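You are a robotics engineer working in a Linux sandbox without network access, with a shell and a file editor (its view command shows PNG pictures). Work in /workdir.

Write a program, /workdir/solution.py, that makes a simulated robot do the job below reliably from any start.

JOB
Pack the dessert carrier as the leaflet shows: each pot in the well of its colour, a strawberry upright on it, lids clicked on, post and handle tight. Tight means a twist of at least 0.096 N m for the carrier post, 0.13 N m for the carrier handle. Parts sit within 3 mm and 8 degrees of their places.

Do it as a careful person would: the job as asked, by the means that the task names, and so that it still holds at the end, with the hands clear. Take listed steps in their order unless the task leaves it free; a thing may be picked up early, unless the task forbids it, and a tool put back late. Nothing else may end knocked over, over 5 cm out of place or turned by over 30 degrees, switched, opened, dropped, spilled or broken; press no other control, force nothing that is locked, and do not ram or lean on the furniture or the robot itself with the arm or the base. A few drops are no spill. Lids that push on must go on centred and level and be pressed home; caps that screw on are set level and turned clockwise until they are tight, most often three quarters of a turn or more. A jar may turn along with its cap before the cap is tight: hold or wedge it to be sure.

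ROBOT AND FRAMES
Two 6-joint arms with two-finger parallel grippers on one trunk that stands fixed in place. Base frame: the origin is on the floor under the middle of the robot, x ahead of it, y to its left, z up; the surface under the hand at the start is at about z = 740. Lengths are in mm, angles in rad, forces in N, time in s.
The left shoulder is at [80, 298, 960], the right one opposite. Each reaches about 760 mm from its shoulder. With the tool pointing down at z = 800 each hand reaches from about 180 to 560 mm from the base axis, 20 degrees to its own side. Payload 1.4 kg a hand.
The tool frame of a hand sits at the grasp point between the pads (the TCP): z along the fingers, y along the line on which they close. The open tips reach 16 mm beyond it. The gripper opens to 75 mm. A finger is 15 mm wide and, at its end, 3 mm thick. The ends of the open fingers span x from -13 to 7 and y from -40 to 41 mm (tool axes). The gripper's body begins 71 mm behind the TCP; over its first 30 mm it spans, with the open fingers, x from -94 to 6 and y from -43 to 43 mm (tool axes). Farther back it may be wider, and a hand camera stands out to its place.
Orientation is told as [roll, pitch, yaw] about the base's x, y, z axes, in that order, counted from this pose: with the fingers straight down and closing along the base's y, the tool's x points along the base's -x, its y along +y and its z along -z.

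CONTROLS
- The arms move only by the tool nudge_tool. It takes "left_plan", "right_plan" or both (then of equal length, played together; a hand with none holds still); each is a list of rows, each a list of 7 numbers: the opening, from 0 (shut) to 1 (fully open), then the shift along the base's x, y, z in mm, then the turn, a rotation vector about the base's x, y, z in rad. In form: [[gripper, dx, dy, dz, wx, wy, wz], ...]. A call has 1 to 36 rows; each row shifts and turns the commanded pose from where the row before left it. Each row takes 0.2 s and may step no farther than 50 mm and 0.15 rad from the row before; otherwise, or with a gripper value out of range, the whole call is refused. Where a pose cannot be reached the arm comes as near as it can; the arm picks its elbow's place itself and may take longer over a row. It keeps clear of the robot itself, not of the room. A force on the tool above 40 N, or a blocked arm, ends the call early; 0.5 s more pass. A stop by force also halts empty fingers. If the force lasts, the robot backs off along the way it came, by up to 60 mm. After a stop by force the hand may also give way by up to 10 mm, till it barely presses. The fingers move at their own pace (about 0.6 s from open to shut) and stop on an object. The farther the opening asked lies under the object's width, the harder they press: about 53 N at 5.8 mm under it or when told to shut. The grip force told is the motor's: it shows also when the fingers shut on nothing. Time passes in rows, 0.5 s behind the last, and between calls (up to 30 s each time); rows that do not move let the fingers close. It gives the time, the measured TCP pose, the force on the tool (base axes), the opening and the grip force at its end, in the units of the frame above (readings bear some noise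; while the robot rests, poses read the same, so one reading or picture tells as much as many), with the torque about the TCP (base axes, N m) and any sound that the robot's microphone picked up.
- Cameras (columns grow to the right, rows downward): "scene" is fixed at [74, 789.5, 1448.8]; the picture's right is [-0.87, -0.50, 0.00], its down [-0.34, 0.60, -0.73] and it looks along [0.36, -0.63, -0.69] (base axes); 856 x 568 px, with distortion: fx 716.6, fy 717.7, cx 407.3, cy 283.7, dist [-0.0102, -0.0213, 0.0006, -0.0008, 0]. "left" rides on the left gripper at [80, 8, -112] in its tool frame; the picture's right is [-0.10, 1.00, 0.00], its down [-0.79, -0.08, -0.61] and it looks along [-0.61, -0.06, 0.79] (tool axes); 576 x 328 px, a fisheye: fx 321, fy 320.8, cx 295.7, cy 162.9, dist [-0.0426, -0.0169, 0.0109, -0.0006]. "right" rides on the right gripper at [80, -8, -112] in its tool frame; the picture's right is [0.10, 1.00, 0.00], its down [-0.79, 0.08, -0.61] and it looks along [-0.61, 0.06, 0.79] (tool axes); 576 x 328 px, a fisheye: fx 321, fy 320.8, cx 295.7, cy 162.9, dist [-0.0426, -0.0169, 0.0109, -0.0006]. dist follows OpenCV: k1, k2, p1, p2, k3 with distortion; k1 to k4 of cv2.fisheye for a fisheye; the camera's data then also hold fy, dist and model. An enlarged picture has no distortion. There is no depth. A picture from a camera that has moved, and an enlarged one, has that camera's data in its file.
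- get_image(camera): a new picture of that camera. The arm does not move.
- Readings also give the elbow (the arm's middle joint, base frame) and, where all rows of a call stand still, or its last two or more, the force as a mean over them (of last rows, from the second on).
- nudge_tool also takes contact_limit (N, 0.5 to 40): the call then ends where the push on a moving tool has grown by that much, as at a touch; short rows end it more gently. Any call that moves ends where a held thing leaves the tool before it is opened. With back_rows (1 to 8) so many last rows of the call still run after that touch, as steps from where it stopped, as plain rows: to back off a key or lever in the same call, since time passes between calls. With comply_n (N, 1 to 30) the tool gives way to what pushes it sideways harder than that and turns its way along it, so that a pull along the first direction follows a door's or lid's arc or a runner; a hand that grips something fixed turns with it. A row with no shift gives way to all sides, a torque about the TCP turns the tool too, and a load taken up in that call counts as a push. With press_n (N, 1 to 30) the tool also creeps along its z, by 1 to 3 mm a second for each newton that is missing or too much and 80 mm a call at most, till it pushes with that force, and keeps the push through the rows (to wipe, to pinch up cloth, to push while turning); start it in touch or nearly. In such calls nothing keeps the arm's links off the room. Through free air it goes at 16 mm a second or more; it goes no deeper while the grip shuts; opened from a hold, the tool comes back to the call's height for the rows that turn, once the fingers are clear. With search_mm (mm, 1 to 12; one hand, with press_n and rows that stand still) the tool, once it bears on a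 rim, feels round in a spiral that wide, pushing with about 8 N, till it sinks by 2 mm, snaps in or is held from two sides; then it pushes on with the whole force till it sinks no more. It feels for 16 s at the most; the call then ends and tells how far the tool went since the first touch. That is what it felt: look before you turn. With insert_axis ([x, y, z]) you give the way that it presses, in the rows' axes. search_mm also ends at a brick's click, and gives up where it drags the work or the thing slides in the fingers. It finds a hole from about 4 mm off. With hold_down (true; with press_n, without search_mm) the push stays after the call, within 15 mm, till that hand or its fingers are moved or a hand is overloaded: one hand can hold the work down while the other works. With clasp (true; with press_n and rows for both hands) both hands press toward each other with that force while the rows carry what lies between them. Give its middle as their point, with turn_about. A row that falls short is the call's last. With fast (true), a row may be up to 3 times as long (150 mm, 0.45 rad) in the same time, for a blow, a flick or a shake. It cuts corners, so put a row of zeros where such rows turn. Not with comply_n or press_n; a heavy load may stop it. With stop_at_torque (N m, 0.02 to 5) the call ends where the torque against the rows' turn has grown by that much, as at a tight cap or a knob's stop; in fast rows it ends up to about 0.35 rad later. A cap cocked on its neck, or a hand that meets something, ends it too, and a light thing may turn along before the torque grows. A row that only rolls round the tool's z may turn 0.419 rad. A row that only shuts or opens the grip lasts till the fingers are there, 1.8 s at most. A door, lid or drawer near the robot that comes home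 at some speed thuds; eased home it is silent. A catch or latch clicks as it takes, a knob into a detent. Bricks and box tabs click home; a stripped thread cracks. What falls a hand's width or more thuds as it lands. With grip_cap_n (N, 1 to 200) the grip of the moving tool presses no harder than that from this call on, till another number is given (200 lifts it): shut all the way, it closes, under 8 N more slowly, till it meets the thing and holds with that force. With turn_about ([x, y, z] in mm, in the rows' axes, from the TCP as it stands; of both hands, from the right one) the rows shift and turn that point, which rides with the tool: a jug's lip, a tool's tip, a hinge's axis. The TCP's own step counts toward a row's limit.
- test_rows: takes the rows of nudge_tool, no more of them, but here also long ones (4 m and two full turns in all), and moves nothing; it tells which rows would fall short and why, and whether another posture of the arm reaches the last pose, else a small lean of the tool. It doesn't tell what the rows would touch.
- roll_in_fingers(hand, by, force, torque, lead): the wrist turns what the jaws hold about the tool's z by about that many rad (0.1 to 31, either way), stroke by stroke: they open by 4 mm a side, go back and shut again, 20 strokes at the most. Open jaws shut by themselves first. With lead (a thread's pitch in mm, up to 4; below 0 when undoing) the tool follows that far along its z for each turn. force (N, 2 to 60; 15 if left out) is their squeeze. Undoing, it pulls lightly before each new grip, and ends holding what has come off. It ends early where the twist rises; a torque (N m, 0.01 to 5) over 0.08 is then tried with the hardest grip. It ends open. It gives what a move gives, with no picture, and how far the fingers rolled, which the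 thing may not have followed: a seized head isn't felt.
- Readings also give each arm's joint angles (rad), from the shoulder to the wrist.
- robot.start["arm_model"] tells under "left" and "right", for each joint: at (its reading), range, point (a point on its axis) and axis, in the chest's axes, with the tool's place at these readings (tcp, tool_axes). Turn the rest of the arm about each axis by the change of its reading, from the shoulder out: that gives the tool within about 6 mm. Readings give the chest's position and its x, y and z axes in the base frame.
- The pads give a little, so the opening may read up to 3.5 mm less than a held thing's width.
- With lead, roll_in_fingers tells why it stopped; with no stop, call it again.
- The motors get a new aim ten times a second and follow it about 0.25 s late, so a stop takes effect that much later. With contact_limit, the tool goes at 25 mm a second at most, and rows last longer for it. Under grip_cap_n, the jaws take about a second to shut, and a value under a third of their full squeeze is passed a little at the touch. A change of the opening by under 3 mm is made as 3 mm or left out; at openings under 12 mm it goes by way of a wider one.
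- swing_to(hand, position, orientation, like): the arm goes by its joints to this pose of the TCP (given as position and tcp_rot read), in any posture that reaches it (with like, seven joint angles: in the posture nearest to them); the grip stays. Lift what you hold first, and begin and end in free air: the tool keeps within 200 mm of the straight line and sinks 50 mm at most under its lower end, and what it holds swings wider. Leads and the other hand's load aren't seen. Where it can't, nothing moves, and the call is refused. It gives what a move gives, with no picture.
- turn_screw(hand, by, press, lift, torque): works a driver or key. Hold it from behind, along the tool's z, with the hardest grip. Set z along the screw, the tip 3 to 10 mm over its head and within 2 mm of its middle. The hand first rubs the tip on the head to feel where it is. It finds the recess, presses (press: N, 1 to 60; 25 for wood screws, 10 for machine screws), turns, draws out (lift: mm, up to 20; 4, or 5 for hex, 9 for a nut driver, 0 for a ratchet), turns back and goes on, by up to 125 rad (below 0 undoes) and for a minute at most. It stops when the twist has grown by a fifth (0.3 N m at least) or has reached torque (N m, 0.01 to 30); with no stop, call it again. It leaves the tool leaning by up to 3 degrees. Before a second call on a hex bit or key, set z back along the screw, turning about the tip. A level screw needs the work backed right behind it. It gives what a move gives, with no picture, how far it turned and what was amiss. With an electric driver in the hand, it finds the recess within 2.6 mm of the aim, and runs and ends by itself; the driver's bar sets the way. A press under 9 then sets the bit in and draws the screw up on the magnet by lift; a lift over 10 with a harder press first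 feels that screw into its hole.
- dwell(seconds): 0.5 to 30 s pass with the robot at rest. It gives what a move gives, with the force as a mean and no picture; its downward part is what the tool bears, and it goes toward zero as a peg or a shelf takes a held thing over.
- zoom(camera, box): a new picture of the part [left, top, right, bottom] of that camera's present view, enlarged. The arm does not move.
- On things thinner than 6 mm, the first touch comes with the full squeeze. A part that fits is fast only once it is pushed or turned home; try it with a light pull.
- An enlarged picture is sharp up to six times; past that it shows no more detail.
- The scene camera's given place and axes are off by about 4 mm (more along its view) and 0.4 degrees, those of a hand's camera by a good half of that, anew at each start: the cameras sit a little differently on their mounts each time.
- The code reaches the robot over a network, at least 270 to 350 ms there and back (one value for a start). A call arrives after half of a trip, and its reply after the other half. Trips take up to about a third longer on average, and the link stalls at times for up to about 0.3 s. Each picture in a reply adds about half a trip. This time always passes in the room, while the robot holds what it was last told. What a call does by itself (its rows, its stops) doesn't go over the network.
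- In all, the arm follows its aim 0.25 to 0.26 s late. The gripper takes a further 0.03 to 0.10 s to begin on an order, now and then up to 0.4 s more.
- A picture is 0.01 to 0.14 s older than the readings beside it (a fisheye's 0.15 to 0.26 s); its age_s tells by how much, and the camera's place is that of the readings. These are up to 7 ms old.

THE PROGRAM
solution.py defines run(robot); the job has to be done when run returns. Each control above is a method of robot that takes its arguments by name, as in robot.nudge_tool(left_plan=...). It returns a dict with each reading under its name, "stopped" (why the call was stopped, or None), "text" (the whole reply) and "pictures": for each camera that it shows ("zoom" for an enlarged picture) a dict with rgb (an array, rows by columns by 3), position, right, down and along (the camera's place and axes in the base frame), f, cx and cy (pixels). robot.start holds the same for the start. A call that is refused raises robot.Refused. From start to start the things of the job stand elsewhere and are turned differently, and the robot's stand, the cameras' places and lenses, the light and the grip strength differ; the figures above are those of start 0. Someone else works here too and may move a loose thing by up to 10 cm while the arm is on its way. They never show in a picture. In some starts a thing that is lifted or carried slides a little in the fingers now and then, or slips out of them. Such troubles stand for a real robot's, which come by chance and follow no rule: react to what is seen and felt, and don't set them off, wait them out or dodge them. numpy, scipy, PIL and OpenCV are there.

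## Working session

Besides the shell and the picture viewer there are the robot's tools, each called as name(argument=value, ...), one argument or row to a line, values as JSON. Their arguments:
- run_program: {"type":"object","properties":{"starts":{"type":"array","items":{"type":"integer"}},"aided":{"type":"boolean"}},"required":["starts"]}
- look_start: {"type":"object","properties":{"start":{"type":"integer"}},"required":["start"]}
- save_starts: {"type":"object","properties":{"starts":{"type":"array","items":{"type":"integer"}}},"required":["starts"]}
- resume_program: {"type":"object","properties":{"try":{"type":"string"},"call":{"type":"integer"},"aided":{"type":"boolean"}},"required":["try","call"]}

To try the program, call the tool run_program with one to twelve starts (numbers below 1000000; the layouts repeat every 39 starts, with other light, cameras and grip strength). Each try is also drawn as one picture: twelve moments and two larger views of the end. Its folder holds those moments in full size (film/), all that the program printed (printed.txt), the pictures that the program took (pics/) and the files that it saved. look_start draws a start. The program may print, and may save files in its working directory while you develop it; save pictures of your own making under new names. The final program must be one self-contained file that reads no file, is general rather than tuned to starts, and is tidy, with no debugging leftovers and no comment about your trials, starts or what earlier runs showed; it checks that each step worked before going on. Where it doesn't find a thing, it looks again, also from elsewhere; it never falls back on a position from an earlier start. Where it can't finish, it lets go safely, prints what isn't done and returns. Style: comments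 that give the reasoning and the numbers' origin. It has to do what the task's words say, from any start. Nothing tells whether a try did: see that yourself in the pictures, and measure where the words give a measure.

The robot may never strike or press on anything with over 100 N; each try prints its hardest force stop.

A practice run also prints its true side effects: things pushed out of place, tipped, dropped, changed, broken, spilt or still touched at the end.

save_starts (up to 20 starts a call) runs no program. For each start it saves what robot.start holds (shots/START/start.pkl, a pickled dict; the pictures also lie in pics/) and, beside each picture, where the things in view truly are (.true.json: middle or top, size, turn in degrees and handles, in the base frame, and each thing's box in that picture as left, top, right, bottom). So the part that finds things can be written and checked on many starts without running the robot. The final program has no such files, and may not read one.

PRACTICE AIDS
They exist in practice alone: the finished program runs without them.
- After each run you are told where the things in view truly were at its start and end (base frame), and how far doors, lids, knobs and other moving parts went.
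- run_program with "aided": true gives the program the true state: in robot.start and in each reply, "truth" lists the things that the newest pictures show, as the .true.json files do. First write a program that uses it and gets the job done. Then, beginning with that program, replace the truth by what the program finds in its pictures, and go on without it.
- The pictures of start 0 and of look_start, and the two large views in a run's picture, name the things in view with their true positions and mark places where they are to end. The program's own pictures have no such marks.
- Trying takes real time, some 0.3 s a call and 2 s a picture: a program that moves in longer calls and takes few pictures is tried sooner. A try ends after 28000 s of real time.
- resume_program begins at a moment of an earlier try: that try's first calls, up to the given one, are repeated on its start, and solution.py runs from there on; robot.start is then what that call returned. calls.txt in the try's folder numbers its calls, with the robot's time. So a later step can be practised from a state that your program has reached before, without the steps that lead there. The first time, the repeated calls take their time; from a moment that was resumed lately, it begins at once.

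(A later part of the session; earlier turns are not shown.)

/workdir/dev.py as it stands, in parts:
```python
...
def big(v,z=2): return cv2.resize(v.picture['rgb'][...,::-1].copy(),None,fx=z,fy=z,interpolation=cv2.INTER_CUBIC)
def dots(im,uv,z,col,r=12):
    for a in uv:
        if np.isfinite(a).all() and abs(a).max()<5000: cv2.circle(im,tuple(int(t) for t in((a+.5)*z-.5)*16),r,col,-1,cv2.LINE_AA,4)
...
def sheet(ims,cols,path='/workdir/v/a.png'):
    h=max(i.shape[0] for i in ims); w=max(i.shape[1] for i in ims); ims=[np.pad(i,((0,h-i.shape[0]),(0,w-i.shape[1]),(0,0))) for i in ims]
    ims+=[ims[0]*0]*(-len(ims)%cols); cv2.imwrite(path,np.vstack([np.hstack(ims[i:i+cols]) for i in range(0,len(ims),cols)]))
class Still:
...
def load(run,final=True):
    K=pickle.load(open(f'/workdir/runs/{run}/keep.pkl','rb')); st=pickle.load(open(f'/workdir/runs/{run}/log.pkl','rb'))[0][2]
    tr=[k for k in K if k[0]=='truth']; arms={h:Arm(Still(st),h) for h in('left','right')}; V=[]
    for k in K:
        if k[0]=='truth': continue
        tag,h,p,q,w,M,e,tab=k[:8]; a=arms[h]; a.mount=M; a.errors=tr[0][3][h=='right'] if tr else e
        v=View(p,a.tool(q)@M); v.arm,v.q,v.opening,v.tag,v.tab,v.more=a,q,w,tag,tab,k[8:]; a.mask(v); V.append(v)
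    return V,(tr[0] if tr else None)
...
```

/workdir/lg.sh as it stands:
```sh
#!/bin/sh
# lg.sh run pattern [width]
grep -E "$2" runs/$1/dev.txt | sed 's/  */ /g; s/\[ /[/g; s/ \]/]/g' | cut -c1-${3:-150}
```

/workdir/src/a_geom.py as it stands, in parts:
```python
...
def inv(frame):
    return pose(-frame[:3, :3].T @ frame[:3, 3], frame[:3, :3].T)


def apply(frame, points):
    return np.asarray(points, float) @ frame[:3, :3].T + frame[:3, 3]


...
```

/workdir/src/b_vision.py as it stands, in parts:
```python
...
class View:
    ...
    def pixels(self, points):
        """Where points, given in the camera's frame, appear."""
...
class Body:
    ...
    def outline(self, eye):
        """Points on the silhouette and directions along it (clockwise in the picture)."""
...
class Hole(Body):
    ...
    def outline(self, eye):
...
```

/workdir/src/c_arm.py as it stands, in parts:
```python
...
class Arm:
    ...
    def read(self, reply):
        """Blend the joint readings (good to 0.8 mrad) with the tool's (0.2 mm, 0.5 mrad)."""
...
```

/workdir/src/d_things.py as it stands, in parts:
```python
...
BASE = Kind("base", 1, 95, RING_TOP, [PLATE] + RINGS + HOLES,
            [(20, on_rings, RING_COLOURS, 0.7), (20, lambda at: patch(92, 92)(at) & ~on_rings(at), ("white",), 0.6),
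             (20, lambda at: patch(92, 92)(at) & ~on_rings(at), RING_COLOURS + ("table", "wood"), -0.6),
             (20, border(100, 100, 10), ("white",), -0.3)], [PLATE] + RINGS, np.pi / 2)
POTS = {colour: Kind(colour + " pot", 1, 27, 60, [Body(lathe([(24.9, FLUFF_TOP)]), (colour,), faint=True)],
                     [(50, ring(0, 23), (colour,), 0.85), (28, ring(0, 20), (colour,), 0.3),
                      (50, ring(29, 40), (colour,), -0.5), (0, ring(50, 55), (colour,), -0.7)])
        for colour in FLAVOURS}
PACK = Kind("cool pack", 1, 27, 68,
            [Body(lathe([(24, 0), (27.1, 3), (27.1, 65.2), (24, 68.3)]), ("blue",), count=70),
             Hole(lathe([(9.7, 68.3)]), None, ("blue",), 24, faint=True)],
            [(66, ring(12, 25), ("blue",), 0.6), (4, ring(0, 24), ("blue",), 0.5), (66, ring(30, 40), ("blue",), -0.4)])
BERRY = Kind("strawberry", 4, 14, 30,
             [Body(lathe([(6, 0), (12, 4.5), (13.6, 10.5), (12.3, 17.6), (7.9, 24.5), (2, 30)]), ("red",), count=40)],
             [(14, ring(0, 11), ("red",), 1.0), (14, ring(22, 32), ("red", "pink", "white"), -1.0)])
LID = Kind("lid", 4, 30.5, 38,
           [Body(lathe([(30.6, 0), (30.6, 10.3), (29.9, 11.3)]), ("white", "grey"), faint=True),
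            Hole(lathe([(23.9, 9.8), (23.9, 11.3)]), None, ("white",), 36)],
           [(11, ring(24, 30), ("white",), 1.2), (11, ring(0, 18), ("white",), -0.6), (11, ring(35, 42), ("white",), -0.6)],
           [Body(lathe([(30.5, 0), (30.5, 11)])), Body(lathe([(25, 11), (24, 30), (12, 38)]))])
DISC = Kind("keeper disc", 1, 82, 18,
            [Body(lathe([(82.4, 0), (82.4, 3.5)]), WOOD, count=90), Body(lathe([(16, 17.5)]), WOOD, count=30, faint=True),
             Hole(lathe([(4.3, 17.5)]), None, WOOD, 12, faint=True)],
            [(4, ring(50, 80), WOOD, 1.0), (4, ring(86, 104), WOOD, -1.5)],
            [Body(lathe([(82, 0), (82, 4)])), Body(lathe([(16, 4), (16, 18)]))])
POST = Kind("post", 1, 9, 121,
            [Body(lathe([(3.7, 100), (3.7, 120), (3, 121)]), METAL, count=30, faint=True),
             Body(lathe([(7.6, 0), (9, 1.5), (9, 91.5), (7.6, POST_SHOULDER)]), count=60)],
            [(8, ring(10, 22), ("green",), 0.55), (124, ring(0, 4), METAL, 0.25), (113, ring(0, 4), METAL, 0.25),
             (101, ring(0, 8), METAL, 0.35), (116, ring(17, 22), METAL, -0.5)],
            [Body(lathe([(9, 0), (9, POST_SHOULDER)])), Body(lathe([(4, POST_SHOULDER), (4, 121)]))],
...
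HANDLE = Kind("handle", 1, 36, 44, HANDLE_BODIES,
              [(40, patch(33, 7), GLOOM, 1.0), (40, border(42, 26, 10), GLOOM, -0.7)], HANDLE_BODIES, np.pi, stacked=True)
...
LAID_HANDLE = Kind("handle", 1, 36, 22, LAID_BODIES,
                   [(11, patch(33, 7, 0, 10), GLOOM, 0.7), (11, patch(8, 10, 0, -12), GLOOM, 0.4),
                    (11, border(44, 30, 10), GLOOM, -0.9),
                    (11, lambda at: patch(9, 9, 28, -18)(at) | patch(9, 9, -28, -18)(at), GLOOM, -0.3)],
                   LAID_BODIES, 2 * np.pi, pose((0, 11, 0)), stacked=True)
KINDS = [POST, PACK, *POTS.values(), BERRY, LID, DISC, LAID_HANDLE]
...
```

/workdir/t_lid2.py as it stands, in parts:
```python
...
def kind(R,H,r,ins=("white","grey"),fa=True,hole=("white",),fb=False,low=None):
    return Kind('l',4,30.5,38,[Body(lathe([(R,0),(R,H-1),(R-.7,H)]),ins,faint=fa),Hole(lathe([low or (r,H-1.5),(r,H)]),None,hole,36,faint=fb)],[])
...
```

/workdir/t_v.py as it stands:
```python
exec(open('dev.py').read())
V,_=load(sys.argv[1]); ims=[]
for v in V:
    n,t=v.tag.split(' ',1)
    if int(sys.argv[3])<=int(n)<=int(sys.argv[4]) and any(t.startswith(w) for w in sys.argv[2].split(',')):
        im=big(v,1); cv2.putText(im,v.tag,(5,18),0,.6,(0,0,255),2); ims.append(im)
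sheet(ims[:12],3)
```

```bash
cd /workdir && ./lg.sh 019_start43 'SOUND|SHORT|STOPPED|TROUBLE|CKPT|plan|place|site|grip|held|dip|lower|CHECK|base|hover|near|unsp|put' 130 | awk '$1>=135 && $1<=345'
```

```text
135 base 0.79 198 [-0.35 -0.17 0.57 -0.08 -0.09 -0.] [0.27 0.32 0.59 0.32 0.31 0.21]
135 hover post [-0.35 -0.17 0. 0. 0. -0.]
137 near 0.74 56 [-1.07 2.25 1.09 -0.06 0.02 0.]
141 grip post 16.9 35.4 0.4 [-0.79 0.25 -0.46 -0.03 0.17 0.06]
146 plan post [441.64 -80.3 756.] 1.1 1 0.13 34
148 base 0.74 188 [0.6 -0.31 0.39 -0.07 -0.09 -0.02] [0.28 0.32 0.59 0.32 0.31 0.21]
148 hover post [0.6 -0.31 0. 0. 0. -0.02]
150 near 0.78 60 [-0.97 1.87 0.9 -0.05 0.02 -0.]
154 grip post 16.9 32.4 0.3 [-1. 0.17 -0.84 -0.08 0.32 0.09]
155 STOPPED nudge_tool stopped in row 30 (right hand): the torque grew by the amount asked; the commanded pose is now the measured
159 plan post [442.25 -80.61 756.] 1.1 1 0.13 12
161 base 0.79 197 [-0.82 0.24 1.15 -0.04 -0.05 0.08] [0.26 0.32 0.58 0.32 0.32 0.22]
161 hover post [-0.82 0.24 0. 0. 0. 0.08]
163 near 0.75 57 [-0.48 1.63 0.42 -0.05 0.03 -0.]
167 grip post 16.9 32.6 0.3 [-0.57 1.03 -0.68 -0.01 0.16 -0.02]
172 plan post [441.42 -80.36 756.] 1.1 1 0.13 30
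174 base 0.78 193 [0.9 0.22 1.06 -0.04 -0.09 -0.] [0.27 0.34 0.61 0.32 0.31 0.21]
174 hover post [0.9 0.22 0. 0. 0. -0.]
176 near 0.84 65 [-1.1 1.12 0.82 -0.07 0.03 0.]
181 grip post 16.9 32.3 0.3 [-0.15 0.79 -0.54 0.21 0.3 -0.]
182 STOPPED nudge_tool stopped in row 10 (right hand): the torque grew by the amount asked; the commanded pose is now the measured
186 plan post [442.32 -80.15 756.] 1.1 1 0.13 34
188 base 0.8 192 [0.66 -1.32 1.32 0.01 -0.05 -0.37] [0.28 0.36 0.62 0.32 0.32 0.22]
188 hover post [0.66 -1.32 0. 0. 0. -0.37]
190 near 0.74 57 [-1.36 2.2 0.45 -0.04 0.04 -0.]
194 grip post 16.9 32.8 0.2 [-0.17 0.59 -1.15 -0.01 0.08 0.08]
195 STOPPED nudge_tool stopped in row 3 (right hand): the torque grew by the amount asked; the commanded pose is now the measured 
199 CKPT tighten the post 487.4
199 plan cool pack [737.1 200.08 740.] 5.2 0 0.89 35
202 hover cool pack [-2.34 0.61 0.55 0. 0.01 -0.]
204 near 0.56 40 [-0.12 0.81 -1.51 -0.02 0. -0.]
211 grip cool pack 0.0 30.9 0.5 [-3.89 0.71 -6.73 0.19 -0.76 0.59]
213 plan cool pack [734.65 201.49 739.04] 4.9 0 0.89 35
215 hover cool pack [2.09 0.24 2.49 0.03 0.01 -0.]
217 near 0.64 47 [-0.85 3.66 -0.07 -0.05 0. -0.]
222 grip cool pack 53.3 26.3 0.8 [-0.42 0.76 0.04 -0.09 0.06 0.18]
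223 put 0.0 33
225 held cool pack 0.58 40 [0.46 0.12 -0.44 -0.15 0.49 0.18] [0.58 0.29 0.93 0.5 1.26 0.46]
225 base 0.0 0 [0. 0. 0. 0. 0. 0.] [4. 4. 3. 0.46 0.46 1.72]
225 TROUBLE the carrier base is not where it was
254 base 0.0 0 [0. 0. 0. 0. 0. 0.] [4. 4. 3. 0.46 0.46 1.72]
254 base 0.81 13 [-0.03 -2.81 1.54 0.06 -0. -0.05] [4. 2.59 2.49 0.45 0.46 1.55]
254 base 0.69 33 [-0.79 -1.54 0.66 0.03 -0.01 -0.08] [1.94 2.54 2.29 0.45 0.44 1.53]
254 base 0.83 369 [-1.26 -1.45 0.71 -0.11 -0.12 0.] [0.55 1.15 1.13 0.28 0.27 0.3]
254 base 0.81 345 [-0.89 -0.72 -0.56 -0.05 -0.05 0.52] [1.14 1.55 1.48 0.31 0.3 0.4]
254 base 0.78 270 [-4.33 0.06 -1.73 -0.07 0. 0.09] [1.2 1.3 1.74 0.35 0.34 0.33]
254 base 0.81 66 [0.14 2.06 -1.08 -0.02 -0.06 -0.04] [0.82 2.34 1.9 0.43 0.42 0.54]
254 base 0.95 38 [0.25 6.63 0.72 -0.02 -0. 0.93] [2.24 1.3 2.58 0.45 0.45 1.25]
254 base 0.81 187 [-2.58 4.46 -0.49 -0.06 0.04 0.33] [1.55 1.34 1.73 0.41 0.37 0.55]
254 base 0.91 153 [-3.09 4.77 1.05 -0.08 -0.06 0.41] [1.16 1.56 1.81 0.4 0.4 0.61]
254 base 0.81 317 [-3.41 3.79 -0.07 0.02 0.08 0.3] [0.52 0.6 0.99 0.27 0.25 0.23]
254 base 0.71 266 [-2.01 1.16 -0.79 0.02 0.05 -0.11] [1.09 0.97 1.5 0.3 0.33 0.33]
254 base 0.79 245 [-3.3 2.54 -1.59 -0.04 0.15 0.21] [0.92 0.36 1.31 0.34 0.35 0.29]
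254 base 0.74 286 [-0.2 -0.6 -1.1 -0.06 -0.05 0.11] [0.82 0.84 1.38 0.31 0.29 0.29]
254 base 0.07 23 [-0.03 0.56 0.26 -0.02 0.01 -0.04] [1.35 2.45 2.59 0.45 0.45 1.36]
254 base 0.07 14 [-0.1 -1.17 -0.66 0.01 -0.01 0.16] [2.9 2.29 2.5 0.46 0.45 1.31]
254 base 0.0 0 [0.63 -0.58 -0.24 0. -0. 0.16] [4. 4. 3. 0.46 0.46 1.72]
254 base 0.04 10 [0.26 -0.11 0.08 -0. 0.01 -0.04] [3.26 3.11 2.31 0.46 0.45 1.62]
254 base 0.01 2 [0.01 0.14 0.09 -0. 0. 0.] [3.94 3.89 2.86 0.46 0.46 1.71]
254 base 0.8 266 [-1.91 -0.82 -0.95 -0.03 0.03 -0.44] [1.22 1.32 1.76 0.35 0.34 0.33]
254 base 0.08 31 [0.2 0.47 -0.14 -0.01 0.01 0.03] [3.22 2.77 2.77 0.45 0.46 1.71]
254 base 0.09 17 [0.72 5.11 0.08 -0. 0. 0.3] [3.87 1.4 2.87 0.46 0.46 1.3]
254 base 0.82 188 [0.56 -0.71 -0.79 -0.02 0.05 -0.12] [1.55 1.34 1.73 0.41 0.37 0.55]
254 base 0.92 155 [0.2 -0.14 0.48 -0.02 -0.06 -0.1] [1.17 1.56 1.82 0.4 0.4 0.62]
254 base 0.81 317 [-0.38 -1.56 -0.22 0.05 0.08 -0.23] [0.52 0.6 0.99 0.28 0.25 0.23]
254 base 0.71 264 [0.74 -0.45 -0.51 0.02 0.08 -0.62] [1.08 0.96 1.48 0.3 0.33 0.33]
254 base 0.79 245 [-0.57 1.04 -1.3 -0.02 0.18 -0.3] [0.9 0.36 1.28 0.33 0.35 0.29]
254 base 0.75 287 [-1.07 -1.91 -1.35 -0.02 -0.06 -0.42] [0.82 0.84 1.38 0.31 0.29 0.29]
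254 put 0.0 33
256 held cool pack 0.61 42 [-0.04 -0.08 0.46 -0.05 0.25 0.07] [0.56 0.27 0.77 0.5 0.98 0.46]
256 base 0.0 0 [0. 0. 0. 0. 0. 0.] [4. 4. 3. 0.46 0.46 1.72]
256 TROUBLE the carrier base is not where it was
257 place cool pack 0.5 1 [436. 240.]
259 held cool pack 0.58 40 [-0.2 -0.03 0.29 0.04 -0.05 -0.05] [0.56 0.28 0.72 0.51 0.85 0.47]
262 dip [0. 0.] [4.29 0.1 4.89 -0.05 -0.87 -0.38] [-2.43 -0.15 5.53]
294 base 0.0 0 [0. 0. 0. 0. 0. 0.] [4. 4. 3. 0.46 0.46 1.72]
294 base 0.77 17 [-0.01 -1.44 0.78 0.03 -0.02 -0.25] [4. 2.53 2.49 0.45 0.45 1.41]
294 base 0.71 32 [0.71 -0.32 0.47 0.01 -0.01 -0.19] [1.93 2.54 2.3 0.45 0.45 1.53]
294 base 0.84 372 [-0.39 -0.46 0.25 -0.13 -0.09 0.04] [0.55 1.14 1.12 0.29 0.27 0.3]
294 base 0.8 322 [1.03 0.92 -0.11 -0.06 -0.05 0.4] [1.2 1.67 1.6 0.31 0.3 0.39]
294 base 0.8 326 [-1.71 0.92 -0.43 -0.16 0.04 0.19] [0.96 1.01 1.38 0.32 0.32 0.3]
294 base 0.82 100 [2.72 3.33 -0.99 -0.11 -0.03 0.17] [0.8 2.14 2.02 0.4 0.44 0.55]
294 base 0.95 38 [0.69 7.85 1.03 -0.04 -0. 1.19] [2.24 1.33 2.58 0.45 0.45 1.26]
294 base 0.81 189 [-1.17 4.9 -0.03 -0.09 0.06 0.36] [1.57 1.34 1.75 0.41 0.37 0.55]
294 base 0.92 152 [-2.14 5.67 1.32 -0.08 -0.04 0.44] [1.17 1.59 1.83 0.4 0.4 0.61]
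294 base 0.82 320 [-1.95 5.66 0.05 0.04 0.02 0.27] [0.55 0.63 1.04 0.3 0.27 0.23]
294 base 0.67 251 [-1.5 2.28 -0.52 -0.04 0.03 -0.2] [1.08 0.94 1.48 0.3 0.34 0.32]
294 base 0.79 248 [-1.96 3.87 -1.06 0.06 0.19 0.23] [0.91 0.36 1.29 0.33 0.35 0.29]
294 base 0.73 281 [0.9 -0.04 -1. -0.07 0.03 0.15] [0.84 0.86 1.42 0.32 0.32 0.31]
294 base 0.05 12 [-0.11 -2.16 -1.12 0.02 -0. 0.07] [2.83 2.49 2.54 0.46 0.46 1.54]
294 base 0.0 2 [0.44 -0.04 -0.04 -0. 0. 0.03] [2.37 3.15 2.62 0.46 0.45 1.63]
294 base 0.08 21 [-1.08 -2.11 0.07 0.07 -0.03 0.23] [3.65 1.94 2.85 0.45 0.46 1.53]
294 base 0.02 8 [2.61 -1.77 0.59 0.04 0.06 0.02] [3. 3.42 2.61 0.45 0.45 1.71]
294 base 0.8 324 [-0.39 -1.57 0.14 -0.12 0.08 -0.33] [0.96 1.01 1.37 0.32 0.32 0.31]
294 base 0.07 25 [0.21 0.51 -0.15 -0.01 0.01 0.05] [3.24 2.8 2.88 0.45 0.45 1.71]
294 base 0.09 16 [0.72 5.37 0.08 -0. 0. 0.4] [3.75 1.34 2.72 0.46 0.46 1.27]
294 base 0.82 192 [0.57 2.1 -0.16 -0.06 0.07 -0.06] [1.58 1.35 1.76 0.42 0.37 0.56]
294 base 0.05 19 [1.35 -1.09 0.54 0.03 0.04 -0.01] [3.34 2.58 2.81 0.45 0.46 1.72]
294 base 0.82 320 [-0.09 -1.03 -0.26 0.09 0.03 -0.25] [0.56 0.65 1.08 0.31 0.28 0.23]
294 base 0.67 250 [0.27 -0.53 -0.63 -0.02 0.04 -0.71] [1.08 0.94 1.48 0.3 0.34 0.32]
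294 base 0.79 249 [-0.32 0.97 -0.97 0.07 0.21 -0.3] [0.9 0.36 1.27 0.32 0.35 0.29]
294 base 0.73 281 [-1.29 1.11 -1.13 -0.05 0.03 -0.37] [0.83 0.86 1.41 0.31 0.32 0.3]
294 plan cool pack [439.24 239.5 739.98] 0.7 0 0.55 35
297 hover cool pack [0.62 -2.1 1.82 0.04 -0.03 0.]
299 near 1.0 80 [-1.77 1.13 1.88 0.05 -0.06 -0.]
305 grip cool pack 53.3 25.9 1.0 [0.39 0.79 0.57 0.7 -0.49 0.38]
306 put 0.0 33
308 held cool pack 1.0 79 [-0.12 0.02 -1.03 0.02 -0.34 -0.02] [0.47 0.24 0.56 0.4 0.61 0.51]
308 base 0.82 91 [1.5 2.51 0.13 0.02 -0.04 -0.13] [0.7 0.67 0.84 0.4 0.4 0.48]
312 dip [0. 0.] [-1.02 3.76 81.45 1.46 1.2 -0.14] [0.2 -0.11 0.11]
313 lower [0.24 2.73 -0.82 -0.24 -0.14 -0.45] [-0.7 0.5 8.51]
317 base 0.6 124 [-0.86 1.7 1.45 0.03 -0.03 0.07] [0.46 0.54 0.54 0.28 0.27 0.31]
317 CHECK cool pack 0.84 37 [-0.13 -0.18 -0.16 0.06 -0.03 -0.]
317 CKPT put the cool pack over the post None
317 plan yellow pot [463.29 110.78 739.97] 0.7 1 0.55 5
320 hover yellow pot [0.47 3.21 0.39 0.04 -0.02 0.]
322 near 0.98 59 [0.56 -0.13 0.83 0.01 -0.01 0.]
326 grip yellow pot 53.3 16.4 -0.0 [0.46 0.37 1.15 0.11 -0.27 0.17]
327 put -0.6 35
329 held yellow pot 0.98 48 [-0.43 0.06 -0.5 0.02 -0.26 -0.01] [1.07 0.41 1.43 0.49 0.54 0.54]
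329 base 0.74 129 [4.34 3.35 0.14 -0.12 -0.13 0.11] [0.6 0.57 0.53 0.34 0.3 0.36]
334 dip [0. 0.] [-2.19 -0.97 1.95 -0.1 1.04 0.] [0.39 0.46 -0.17]
335 lower [-0.34 -0.14 1.16 0.13 0.5 0.03] [-1.17 -1.07 5.13]
339 base 0.7 219 [-1.07 -2.46 1.04 0.02 -0.14 -0.01] [0.41 0.39 0.37 0.25 0.25 0.24]
339 CHECK yellow pot 0.97 58 [0.57 0.45 0.32 0.05 -0.02 -0.]
339 CKPT put the yellow pot in its well None
339 plan pink pot [513.82 329.41 739.92] 0.2 0 0.4 1
342 hover pink pot [1. 0.92 0.67 0.02 -0.03 0.]
344 near 0.93 56 [-1.46 3.07 1.47 -0.02 -0.07 0.]
```

```bash
cd /workdir && ./lg.sh 019_start43 'SOUND|SHORT|STOPPED|TROUBLE|CKPT|plan|place|site|grip|held|dip|lower|CHECK|hover|near|unsp|put' 130 | awk '$1>=345 && $1<=430'; python3 t_v.py 019_start43 "hover brown,near brown,check purple,held purple" 345 430
```

```text
350 grip pink pot 53.3 15.8 1.5 [0.92 0.68 -0.53 -0.51 -0.51 -0.06]
351 put -0.6 31
353 held pink pot 1.0 47 [-0.26 -0.13 -0.92 0.04 -0.56 -0.01] [0.94 0.31 1.31 0.48 0.66 0.56]
358 dip [0. 0.] [0.78 1.34 0.83 0.26 0.92 0.17] [0.04 0.85 -0.29]
359 lower [0.94 1.46 -0.8 0.2 1. 0.2] [-0.1 0.62 4.07]
363 CHECK pink pot 0.87 52 [0.1 0.32 0.14 -0.03 0. 0.]
363 CKPT put the pink pot in its well None
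363 plan purple pot [601.68 329.38 739.56] 0.8 0 0.4 0
365 unspotted 0.18 11
365 plan purple pot [646.83 343.79 740.15] 1.2 0 0.55 1
367 hover purple pot [0.68 -1.43 0.12 0.01 -0.04 0.]
369 near 0.83 50 [-1.39 2.57 0.64 -0.03 -0.05 0.]
374 grip purple pot 52.9 16.7 1.9 [0.19 1.44 -0.91 -0.38 -0.27 -0.11]
375 put 0.1 25
377 held purple pot 0.9 45 [-1.96 -0.01 -0.25 0.03 3.94 -0.02] [1.05 0.45 1.49 0.5 0.66 0.54]
381 dip [0. 0.] [-1.05 0.15 6.41 0.93 1.29 -0.38] [-1.88 0.88 1.34]
388 dip [1.73 1.] [-0.61 0.62 5.4 2.09 2.83 -0.38] [-3.4 0.88 1.83]
389 lower [-1.21 -1.61 4.11 1.7 3.08 -0.58] [-1.97 0.74 3.34]
393 CHECK purple pot 0.32 19 [-0.26 0.2 -0.3 0.02 0. -0.]
393 CKPT put the purple pot in its well None
395 plan brown pot [459.04 165.6 739.96] 2.5 0 0.55 34
397 unspotted 0.33 20
399 plan brown pot [458.55 165.61 739.93] 2.5 0 0.55 34
401 unspotted 0.37 22
403 plan brown pot [459.16 164.38 739.97] 2.5 0 0.55 34
405 unspotted 0.43 26
407 plan brown pot [458.12 165.75 739.91] 2.5 0 0.55 34
409 unspotted 0.37 22
411 plan brown pot [458.51 165.06 739.94] 2.5 0 0.55 34
413 unspotted 0.43 26
415 plan brown pot [458.93 165.9 739.95] 2.5 0 0.55 34
417 unspotted 0.3 18
419 plan brown pot [458.62 165.57 739.94] 2.5 0 0.55 34
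421 unspotted 0.43 26
423 plan brown pot [458.33 165.66 739.92] 2.5 0 0.55 34
425 unspotted 0.42 25
425 TROUBLE the brown pot could not be picked up
```

View /workdir/v/a.png

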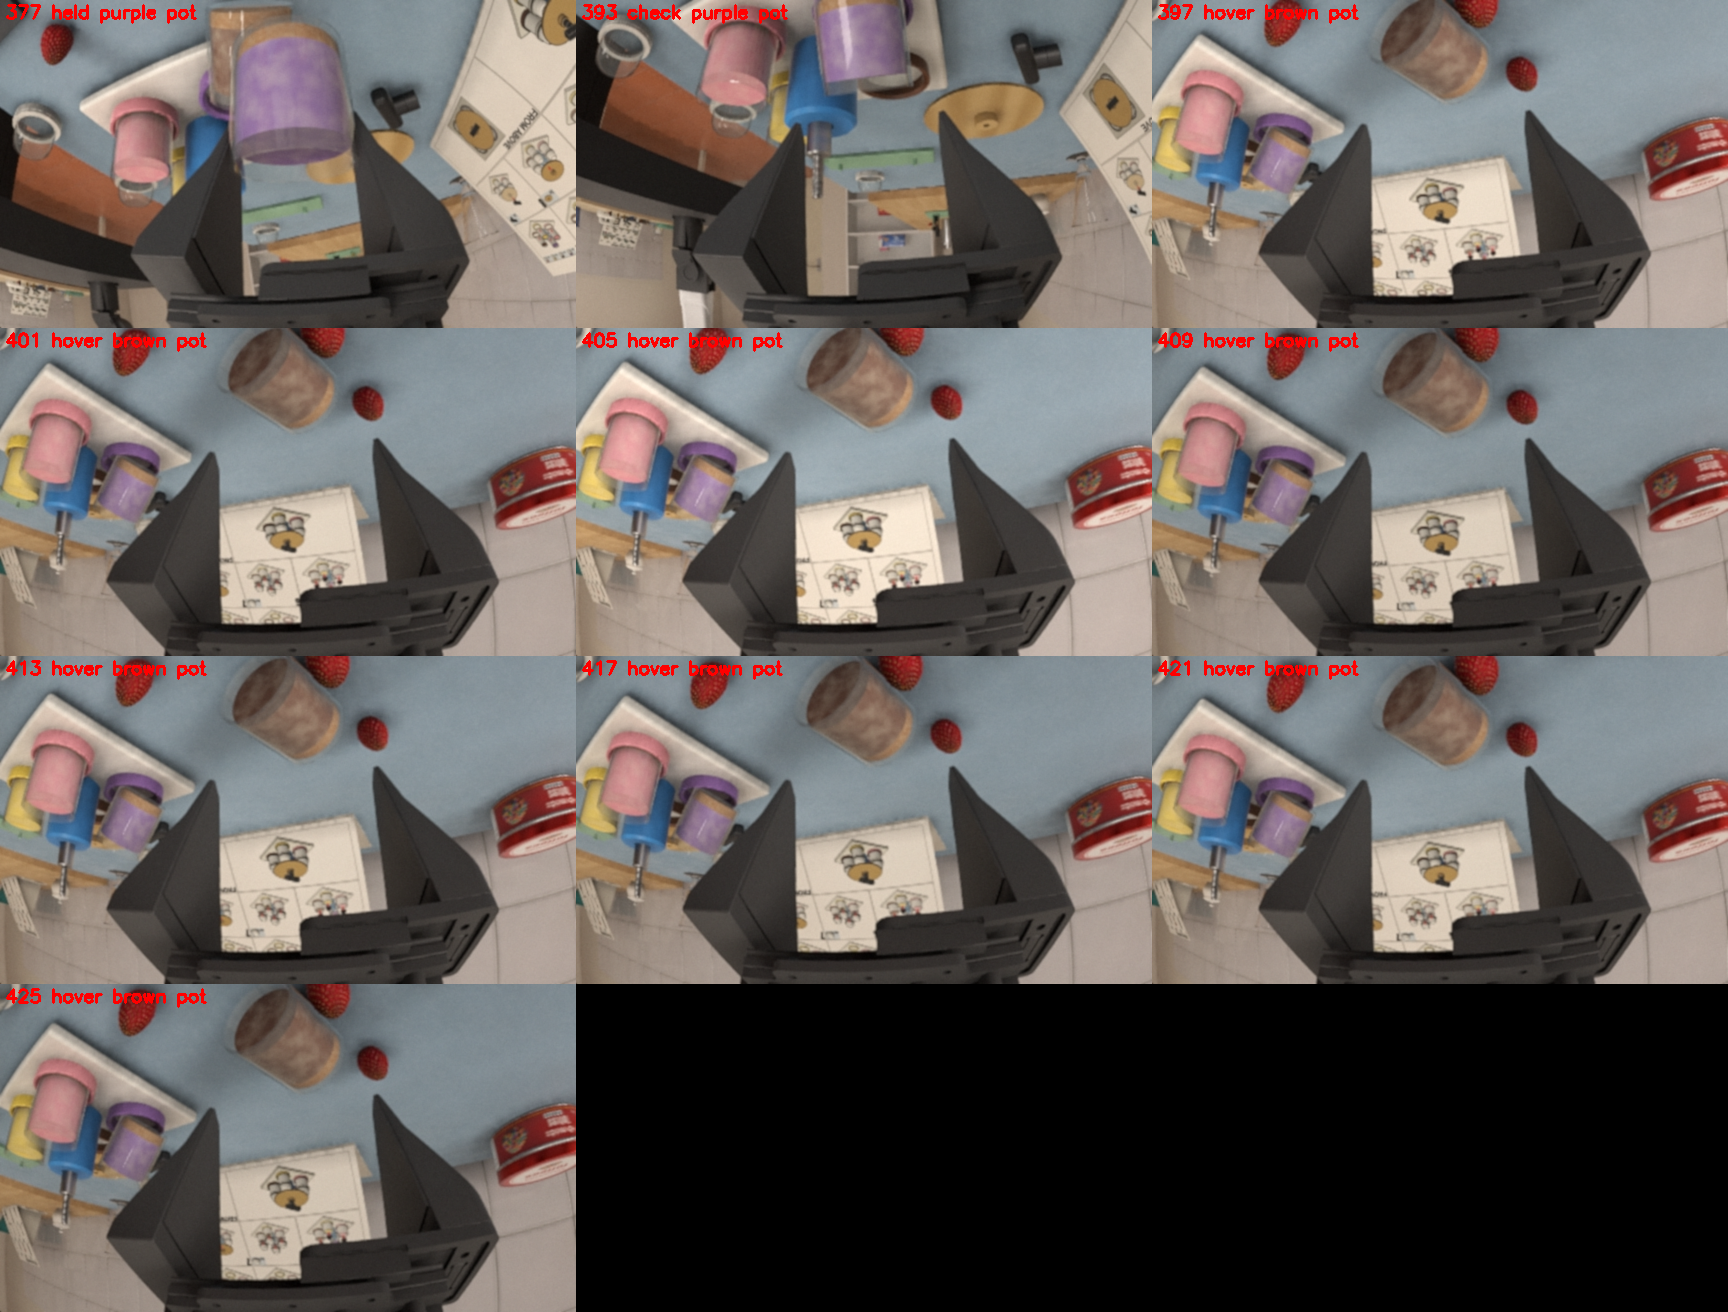

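```bash
cd /workdir && cat >> dev.py <<'E'
def world(run,n):
    g=dict(globals()); L=pickle.load(open(f'/workdir/runs/{run}/log.pkl','rb'))
    KK=[BASE,POST,PACK,*POTS.values(),BERRY,LID,DISC,LAID_HANDLE,HANDLE]+[k for k in list(globals().values()) if isinstance(k,Kind)]
    class U(pickle.Unpickler):
        def persistent_load(s,p): return {'robot':lambda:Still(L[0][2]),'kind':lambda:KK[p[1]],'cls':lambda:globals()[p[1]],'none':lambda:None}[p[0]]()
    return U(open(f'/workdir/runs/{run}/ck_{n}.pkl','rb')).load()
def say(*a): pass
def keep(*a): pass
def show(W): print([(t.kind.name[:4],*map(int,t.frame[:3,3]),t.trust) for t in W.sighted])
E
cat > t_x.py <<'E'
exec(open('dev.py').read())
for n in (199,317,363): show(world('019_start43',n))
E
python3 t_x.py; ./lg.sh 019_start43 'travel|aim' 130 | awk '$1>=363 && $1<=397'; sed -n '375,397p' runs/019_start43/calls.txt | cut -c1-110; ls runs/019_start43/film
```

```text
[('cool', 737, 200, 739, 2.5), ('pink', 514, 329, 739, 2.5), ('purp', 651, 340, 739, 2.5), ('stra', 434, 307, 740, 2.5), ('stra', 527, 205, 740, 2.5), ('yell', 464, 111, 739, 2.5), ('brow', 573, 78, 739, 2.5), ('stra', 386, 84, 740, 2.5), ('stra', 444, 173, 740, 2.5), ('lid', 285, -152, 740, 2.5), ('lid', 327, -250, 739, 2.5), ('keep', 584, -277, 740, 2.5), ('hand', 618, -139, 739, 2.5), ('purp', 601, 339, 739, 1.0), ('lid', 275, 21, 740, 2.5), ('lid', 353, -525, 740, 2.5)]
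[('pink', 513, 329, 739, 1.0), ('purp', 649, 343, 739, 2.5), ('stra', 438, 308, 739, 2.5), ('stra', 527, 205, 740, 2.5), ('yell', 463, 110, 739, 1.0), ('brow', 572, 75, 740, 2.5), ('stra', 387, 83, 740, 2.5), ('stra', 445, 172, 740, 2.5), ('lid', 284, -153, 740, 2.5), ('lid', 325, -251, 740, 2.5), ('keep', 583, -276, 740, 2.5), ('hand', 619, -138, 739, 2.5), ('purp', 601, 329, 739, 2.5), ('lid', 274, 20, 740, 2.5), ('lid', 351, -524, 740, 2.5)]
[('stra', 438, 308, 739, 2.5), ('stra', 527, 204, 740, 2.5), ('stra', 387, 83, 740, 2.5), ('stra', 444, 173, 740, 2.5), ('lid', 284, -153, 740, 2.5), ('lid', 325, -251, 740, 2.5), ('keep', 583, -276, 740, 2.5), ('hand', 619, -138, 739, 2.5), ('purp', 601, 329, 739, 1.0), ('lid', 274, 20, 740, 2.5), ('lid', 351, -524, 740, 2.5)]
363 travel left 0 -4.0 [574.67 329.38 853.17]
365 travel left 0 -4.0 [610.39 337.39 848.83]
375 travel left 0 1.6 [498.44 16.08 837.08]
379 aim [-0.75 -1.44]
380 aim [0.84 -0.81]
382 aim [3.54 0.15]
383 aim [-2.36 -0.37]
384 aim [2.34 -3.21]
385 aim [-2.31 -0.08]
386 aim [3.66 -1.95]
387 aim [-0.45 0.43]
393 travel left 0 -4.0 [250. 300. 1020.]
395 travel left 0 -4.0 [424.28 178.27 848.63]
397 travel left 0 -4.0 [250. 300. 1020.]
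375 886.3 s nudge_tool
376 891.4 s nudge_tool
377 891.8 s get_image
378 894.7 s nudge_tool
379 896.8 s nudge_tool
380 898.3 s nudge_tool
381 900.2 s nudge_tool
382 902.0 s nudge_tool
383 903.5 s nudge_tool
384 905.0 s nudge_tool
385 906.6 s nudge_tool
386 908.0 s nudge_tool
387 909.6 s nudge_tool
388 911.5 s nudge_tool
389 913.3 s nudge_tool
390 914.4 s nudge_tool
391 915.6 s nudge_tool
392 918.1 s nudge_tool
393 918.4 s get_image
394 926.0 s nudge_tool
395 926.4 s get_image
396 931.8 s nudge_tool
397 932.2 s get_image
00_0s.png
01_42s.png
02_96s.png
03_163s.png
04_246s.png
05_354s.png
06_498s.png
07_696s.png
08_955s.png
09_1118s.png
10_1310s.png
11_1501s.png
```

```bash
cd /workdir && ./lg.sh 019_start46 'SOUND|SHORT|STOPPED|TROUBLE|CKPT put the k|plan|place|grip|hover|near|unsp|put' 130 | awk '$1>=490 && $1<=530'; python3 t_v.py 019_start46 "hover handle,near handle" 490 530;  echo; ./lg.sh 019_start67 'SOUND|SHORT|STOPPED|TROUBLE|plan|place|grip|held|hover|near|unsp|put|travel' 190 | awk '$1>=505 && $1<=606' | grep -v '1020\.\]'
```

```text
491 grip lid 57.6 8.0 1.3 [-0.61 0.46 0.23 0.03 0.12 0.13]
492 put -0.1 8
503 SOUND snap
507 put 0.3 4
509 plan keeper disc [536.12 -177.73 740.48] 0.4 1 0.4 2
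511 hover keeper disc [-1.33 2.39 0.88 0.05 -0.09 0.]
513 near 0.85 82 [-0.84 2.78 0.27 0.07 -0.04 0.]
517 grip keeper disc 30.6 35.5 1.9 [-0.21 1.44 -1.22 0.07 -0.14 0.04]
518 put 0.2 3
529 CKPT put the keeper disc on None

505 plan lid [435.09 -391.64 740.45] 1.3 1 0.4 35
506 travel right 0 -4.0 [405.8 -386.48 825.56]
508 hover lid [-0.36 0.35 1.05 0. -0.02 0.]
510 near 0.87 83 [-0.94 -0.73 1.1 0. -0. -0.]
516 grip lid 58.1 4.9 0.9 [-0.95 0.71 -1.49 0.16 0.14 0.25]
517 put 1.1 28
517 travel right 900 0.0 [476.3 6.35 876.41]
518 STOPPED nudge_tool stopped in row 8 (right hand): the held thing left the tool; the commanded pose is now the measured one
518 SOUND thud, thud, thud
519 TROUBLE the right arm was stopped on its way: stopped in row 8 (right hand): the held thing left the tool; the commanded pose is now the measured one
601 SHORT roached as far as the arm can: row 14 (row 14: joint 4 at its end (1 is at the shoulder); short by 3.0 mm and 0.017 rad)
602 TROUBLE the right arm was stopped on its way: NoneTraceback (most recent call last):
  File "/workdir/t_v.py", line 7, in <module>
    sheet(ims[:12],3)
    ~~~~~^^^^^^^^^^^^
  File "<string>", line 16, in sheet
ValueError: max() iterable argument is empty
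```

View /workdir/v/a.png

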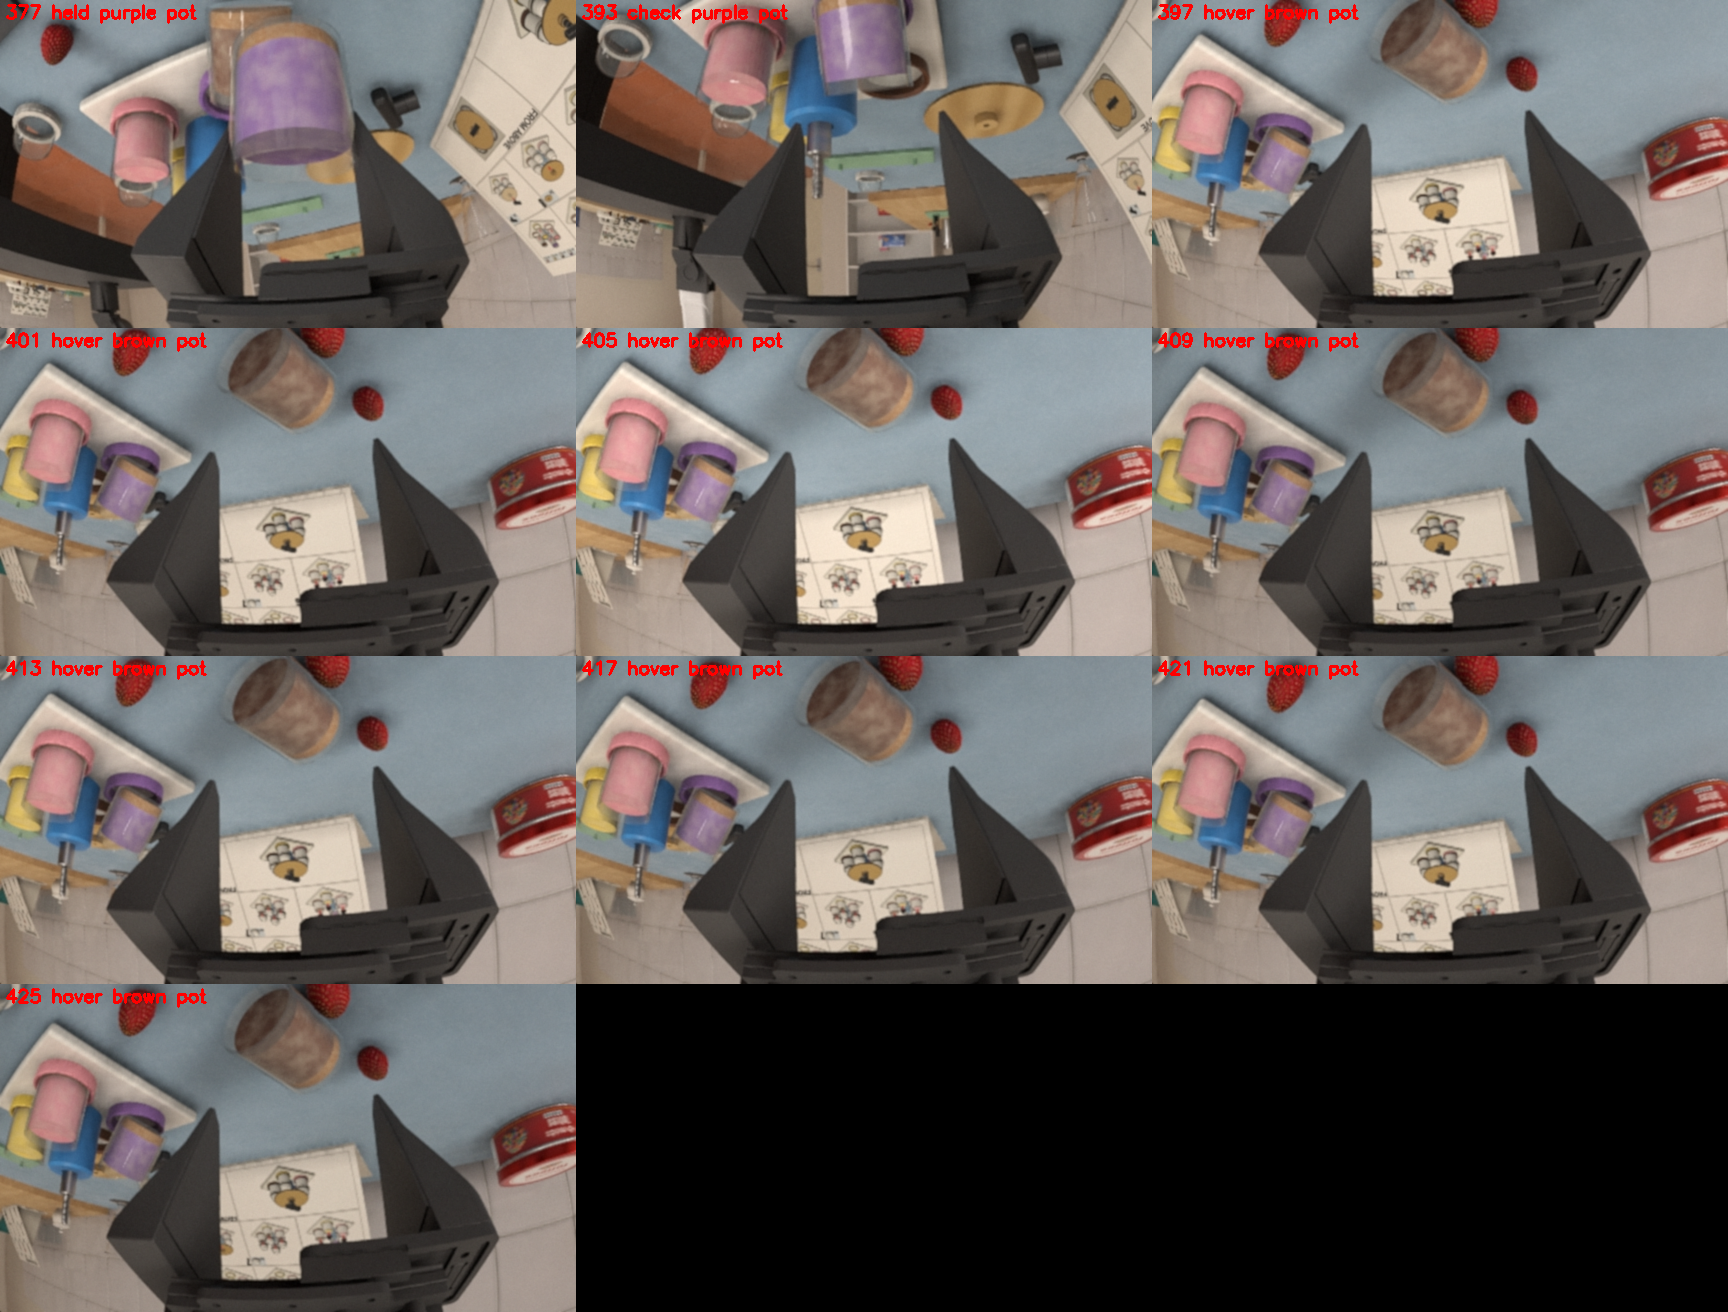

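```bash
cd /workdir && ./lg.sh 019_start46 'SOUND|SHORT|STOPPED|TROUBLE|plan|place|grip|hover|near|unsp|put' 130 | awk '$1>=529 && $1<=545' | head -12; cat > t_held.py <<'E'
import sys,re,glob,numpy as np,collections
D=collections.defaultdict(list)
for f in sorted(sum((glob.glob(f'runs/{p}*/dev.txt') for p in sys.argv[1:]),[])):
    for l in open(f):
        m=re.match(r'(\d+) held (.*?) ([\d.]+) (\d+) \[(.*?)\]',l)
        if m: D[m[2].split()[-1]].append((f[5:-8],int(m[1]),float(m[3]),*map(float,m[5].split())))
for k,v in D.items():
    a=np.array([x[2:] for x in v]); print(k,len(v),'med',np.median(a,0).round(1),'sd',a.std(0).round(1))
    for x in v:
        if x[2]<.5 or abs(x[3])>2.2 or abs(x[5])>2.2 or abs(x[7])>2: print('    ',x)
E
python3 t_held.py 016 019; grep -l "left the tool" runs/*/dev.txt
```

```text
529 CKPT put the keeper disc on None
543 TROUBLE the handle could not be picked up
post 8 med [ 0.8 -0.1  0.  -0.1  0.1 -0.3 -0. ] sd [0.  0.3 0.1 0.4 0.2 0.4 0.1]
disc 4 med [ 0.8  0.   0.1 -0.6 -0.1 -0.2  0. ] sd [0.1 0.2 0.  0.3 0.1 0.2 0. ]
handle 7 med [ 0.9  0.5 -0.1 -0.8  0.  -0.3 -0. ] sd [0.1 0.4 0.4 0.6 0.  0.4 0.2]
lid 17 med [ 0.7 -0.7  0.   0.2 -0.  -0.2  0. ] sd [0.1 0.4 0.1 0.4 0.  0.1 0. ]
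     ('019_start67', 475, 0.35, 0.08, -0.09, 0.18, 0.01, -0.05, -0.0)
pack 9 med [ 0.6 -0.  -0.  -0.5  0.  -0.  -0. ] sd [0.2 0.6 0.1 0.8 0.1 0.3 0.1]
     ('019_start67', 219, 0.49, 1.81, 0.04, 1.27, -0.05, 0.38, 0.05)
pot 18 med [ 0.9 -0.6 -0.1 -0.8  0.  -0.3 -0. ] sd [0.2 0.4 0.1 0.2 0.  1.  0. ]
     ('019_start43', 377, 0.9, -1.96, -0.01, -0.25, 0.03, 3.94, -0.02)
     ('019_start58', 269, 0.3, -0.85, 0.01, -0.89, -0.0, -0.39, 0.0)
strawberry 15 med [ 0.5 -0.7 -0.  -0.3  0.  -0.1  0. ] sd [0.1 0.5 0.1 0.3 0.  0.1 0. ]
     ('016_start33', 77, 0.33, 0.26, -0.1, 0.31, 0.01, -0.05, -0.0)
     ('016_start8', 110, 0.48, -1.26, 0.04, -0.59, -0.01, -0.17, 0.0)
     ('019_start46', 313, 0.33, -0.55, -0.05, -0.32, 0.01, -0.04, -0.0)
     ('019_start46', 359, 0.46, -0.92, 0.14, -0.17, -0.03, -0.18, 0.01)
     ('019_start58', 343, 0.48, -0.23, -0.04, -0.19, 0.0, -0.04, -0.0)
     ('019_start58', 370, 0.48, -0.74, 0.05, -0.5, -0.01, -0.11, 0.0)
     ('019_start67', 323, 0.36, -1.66, -0.08, -0.91, 0.01, -0.14, -0.0)
     ('019_start67', 367, 0.48, -0.35, -0.18, 0.08, 0.03, -0.13, -0.01)
     ('019_start67', 393, 0.4, -0.02, -0.03, -0.05, 0.0, 0.01, -0.0)
runs/011_start2/dev.txt
runs/016_start8/dev.txt
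runs/019_start67/dev.txt
```

```bash
cd /workdir && cat > t_hv.py <<'E'
exec(open('dev.py').read()); ims=[]
for a in sys.argv[1:]:
    run,n=a.split(':'); V,_=load(run)
    v=next(v for v in V if v.tag.startswith(n+' held')); im=big(v,3); hold,seen=v.more
    for i,P,uv,nn,c in seen: dots(im,uv,3,(0,0,255),14)
    K=next(k for k in [*KINDS,HANDLE] if v.tag.endswith(k.name)); T=inv(v.arm.mount)@hold
    for b in K.bodies: dots(im,v.pixels(apply(T,b.outline(inv(T)[:3,3])[0])),3,(0,255,0))
    im=im[:3*200,3*190:3*390].copy(); cv2.putText(im,run[4:]+' '+v.tag,(5,590),0,.7,(0,0,255),2); ims.append(cv2.resize(im,None,fx=.7,fy=.7,interpolation=cv2.INTER_AREA))
sheet(ims,4)
E
python3 t_hv.py 019_start58:269 019_start67:475 019_start67:219 019_start67:323 019_start46:313 016_start33:77 019_start67:393 016_start8:110 && echo ok
```

```text
ok
```

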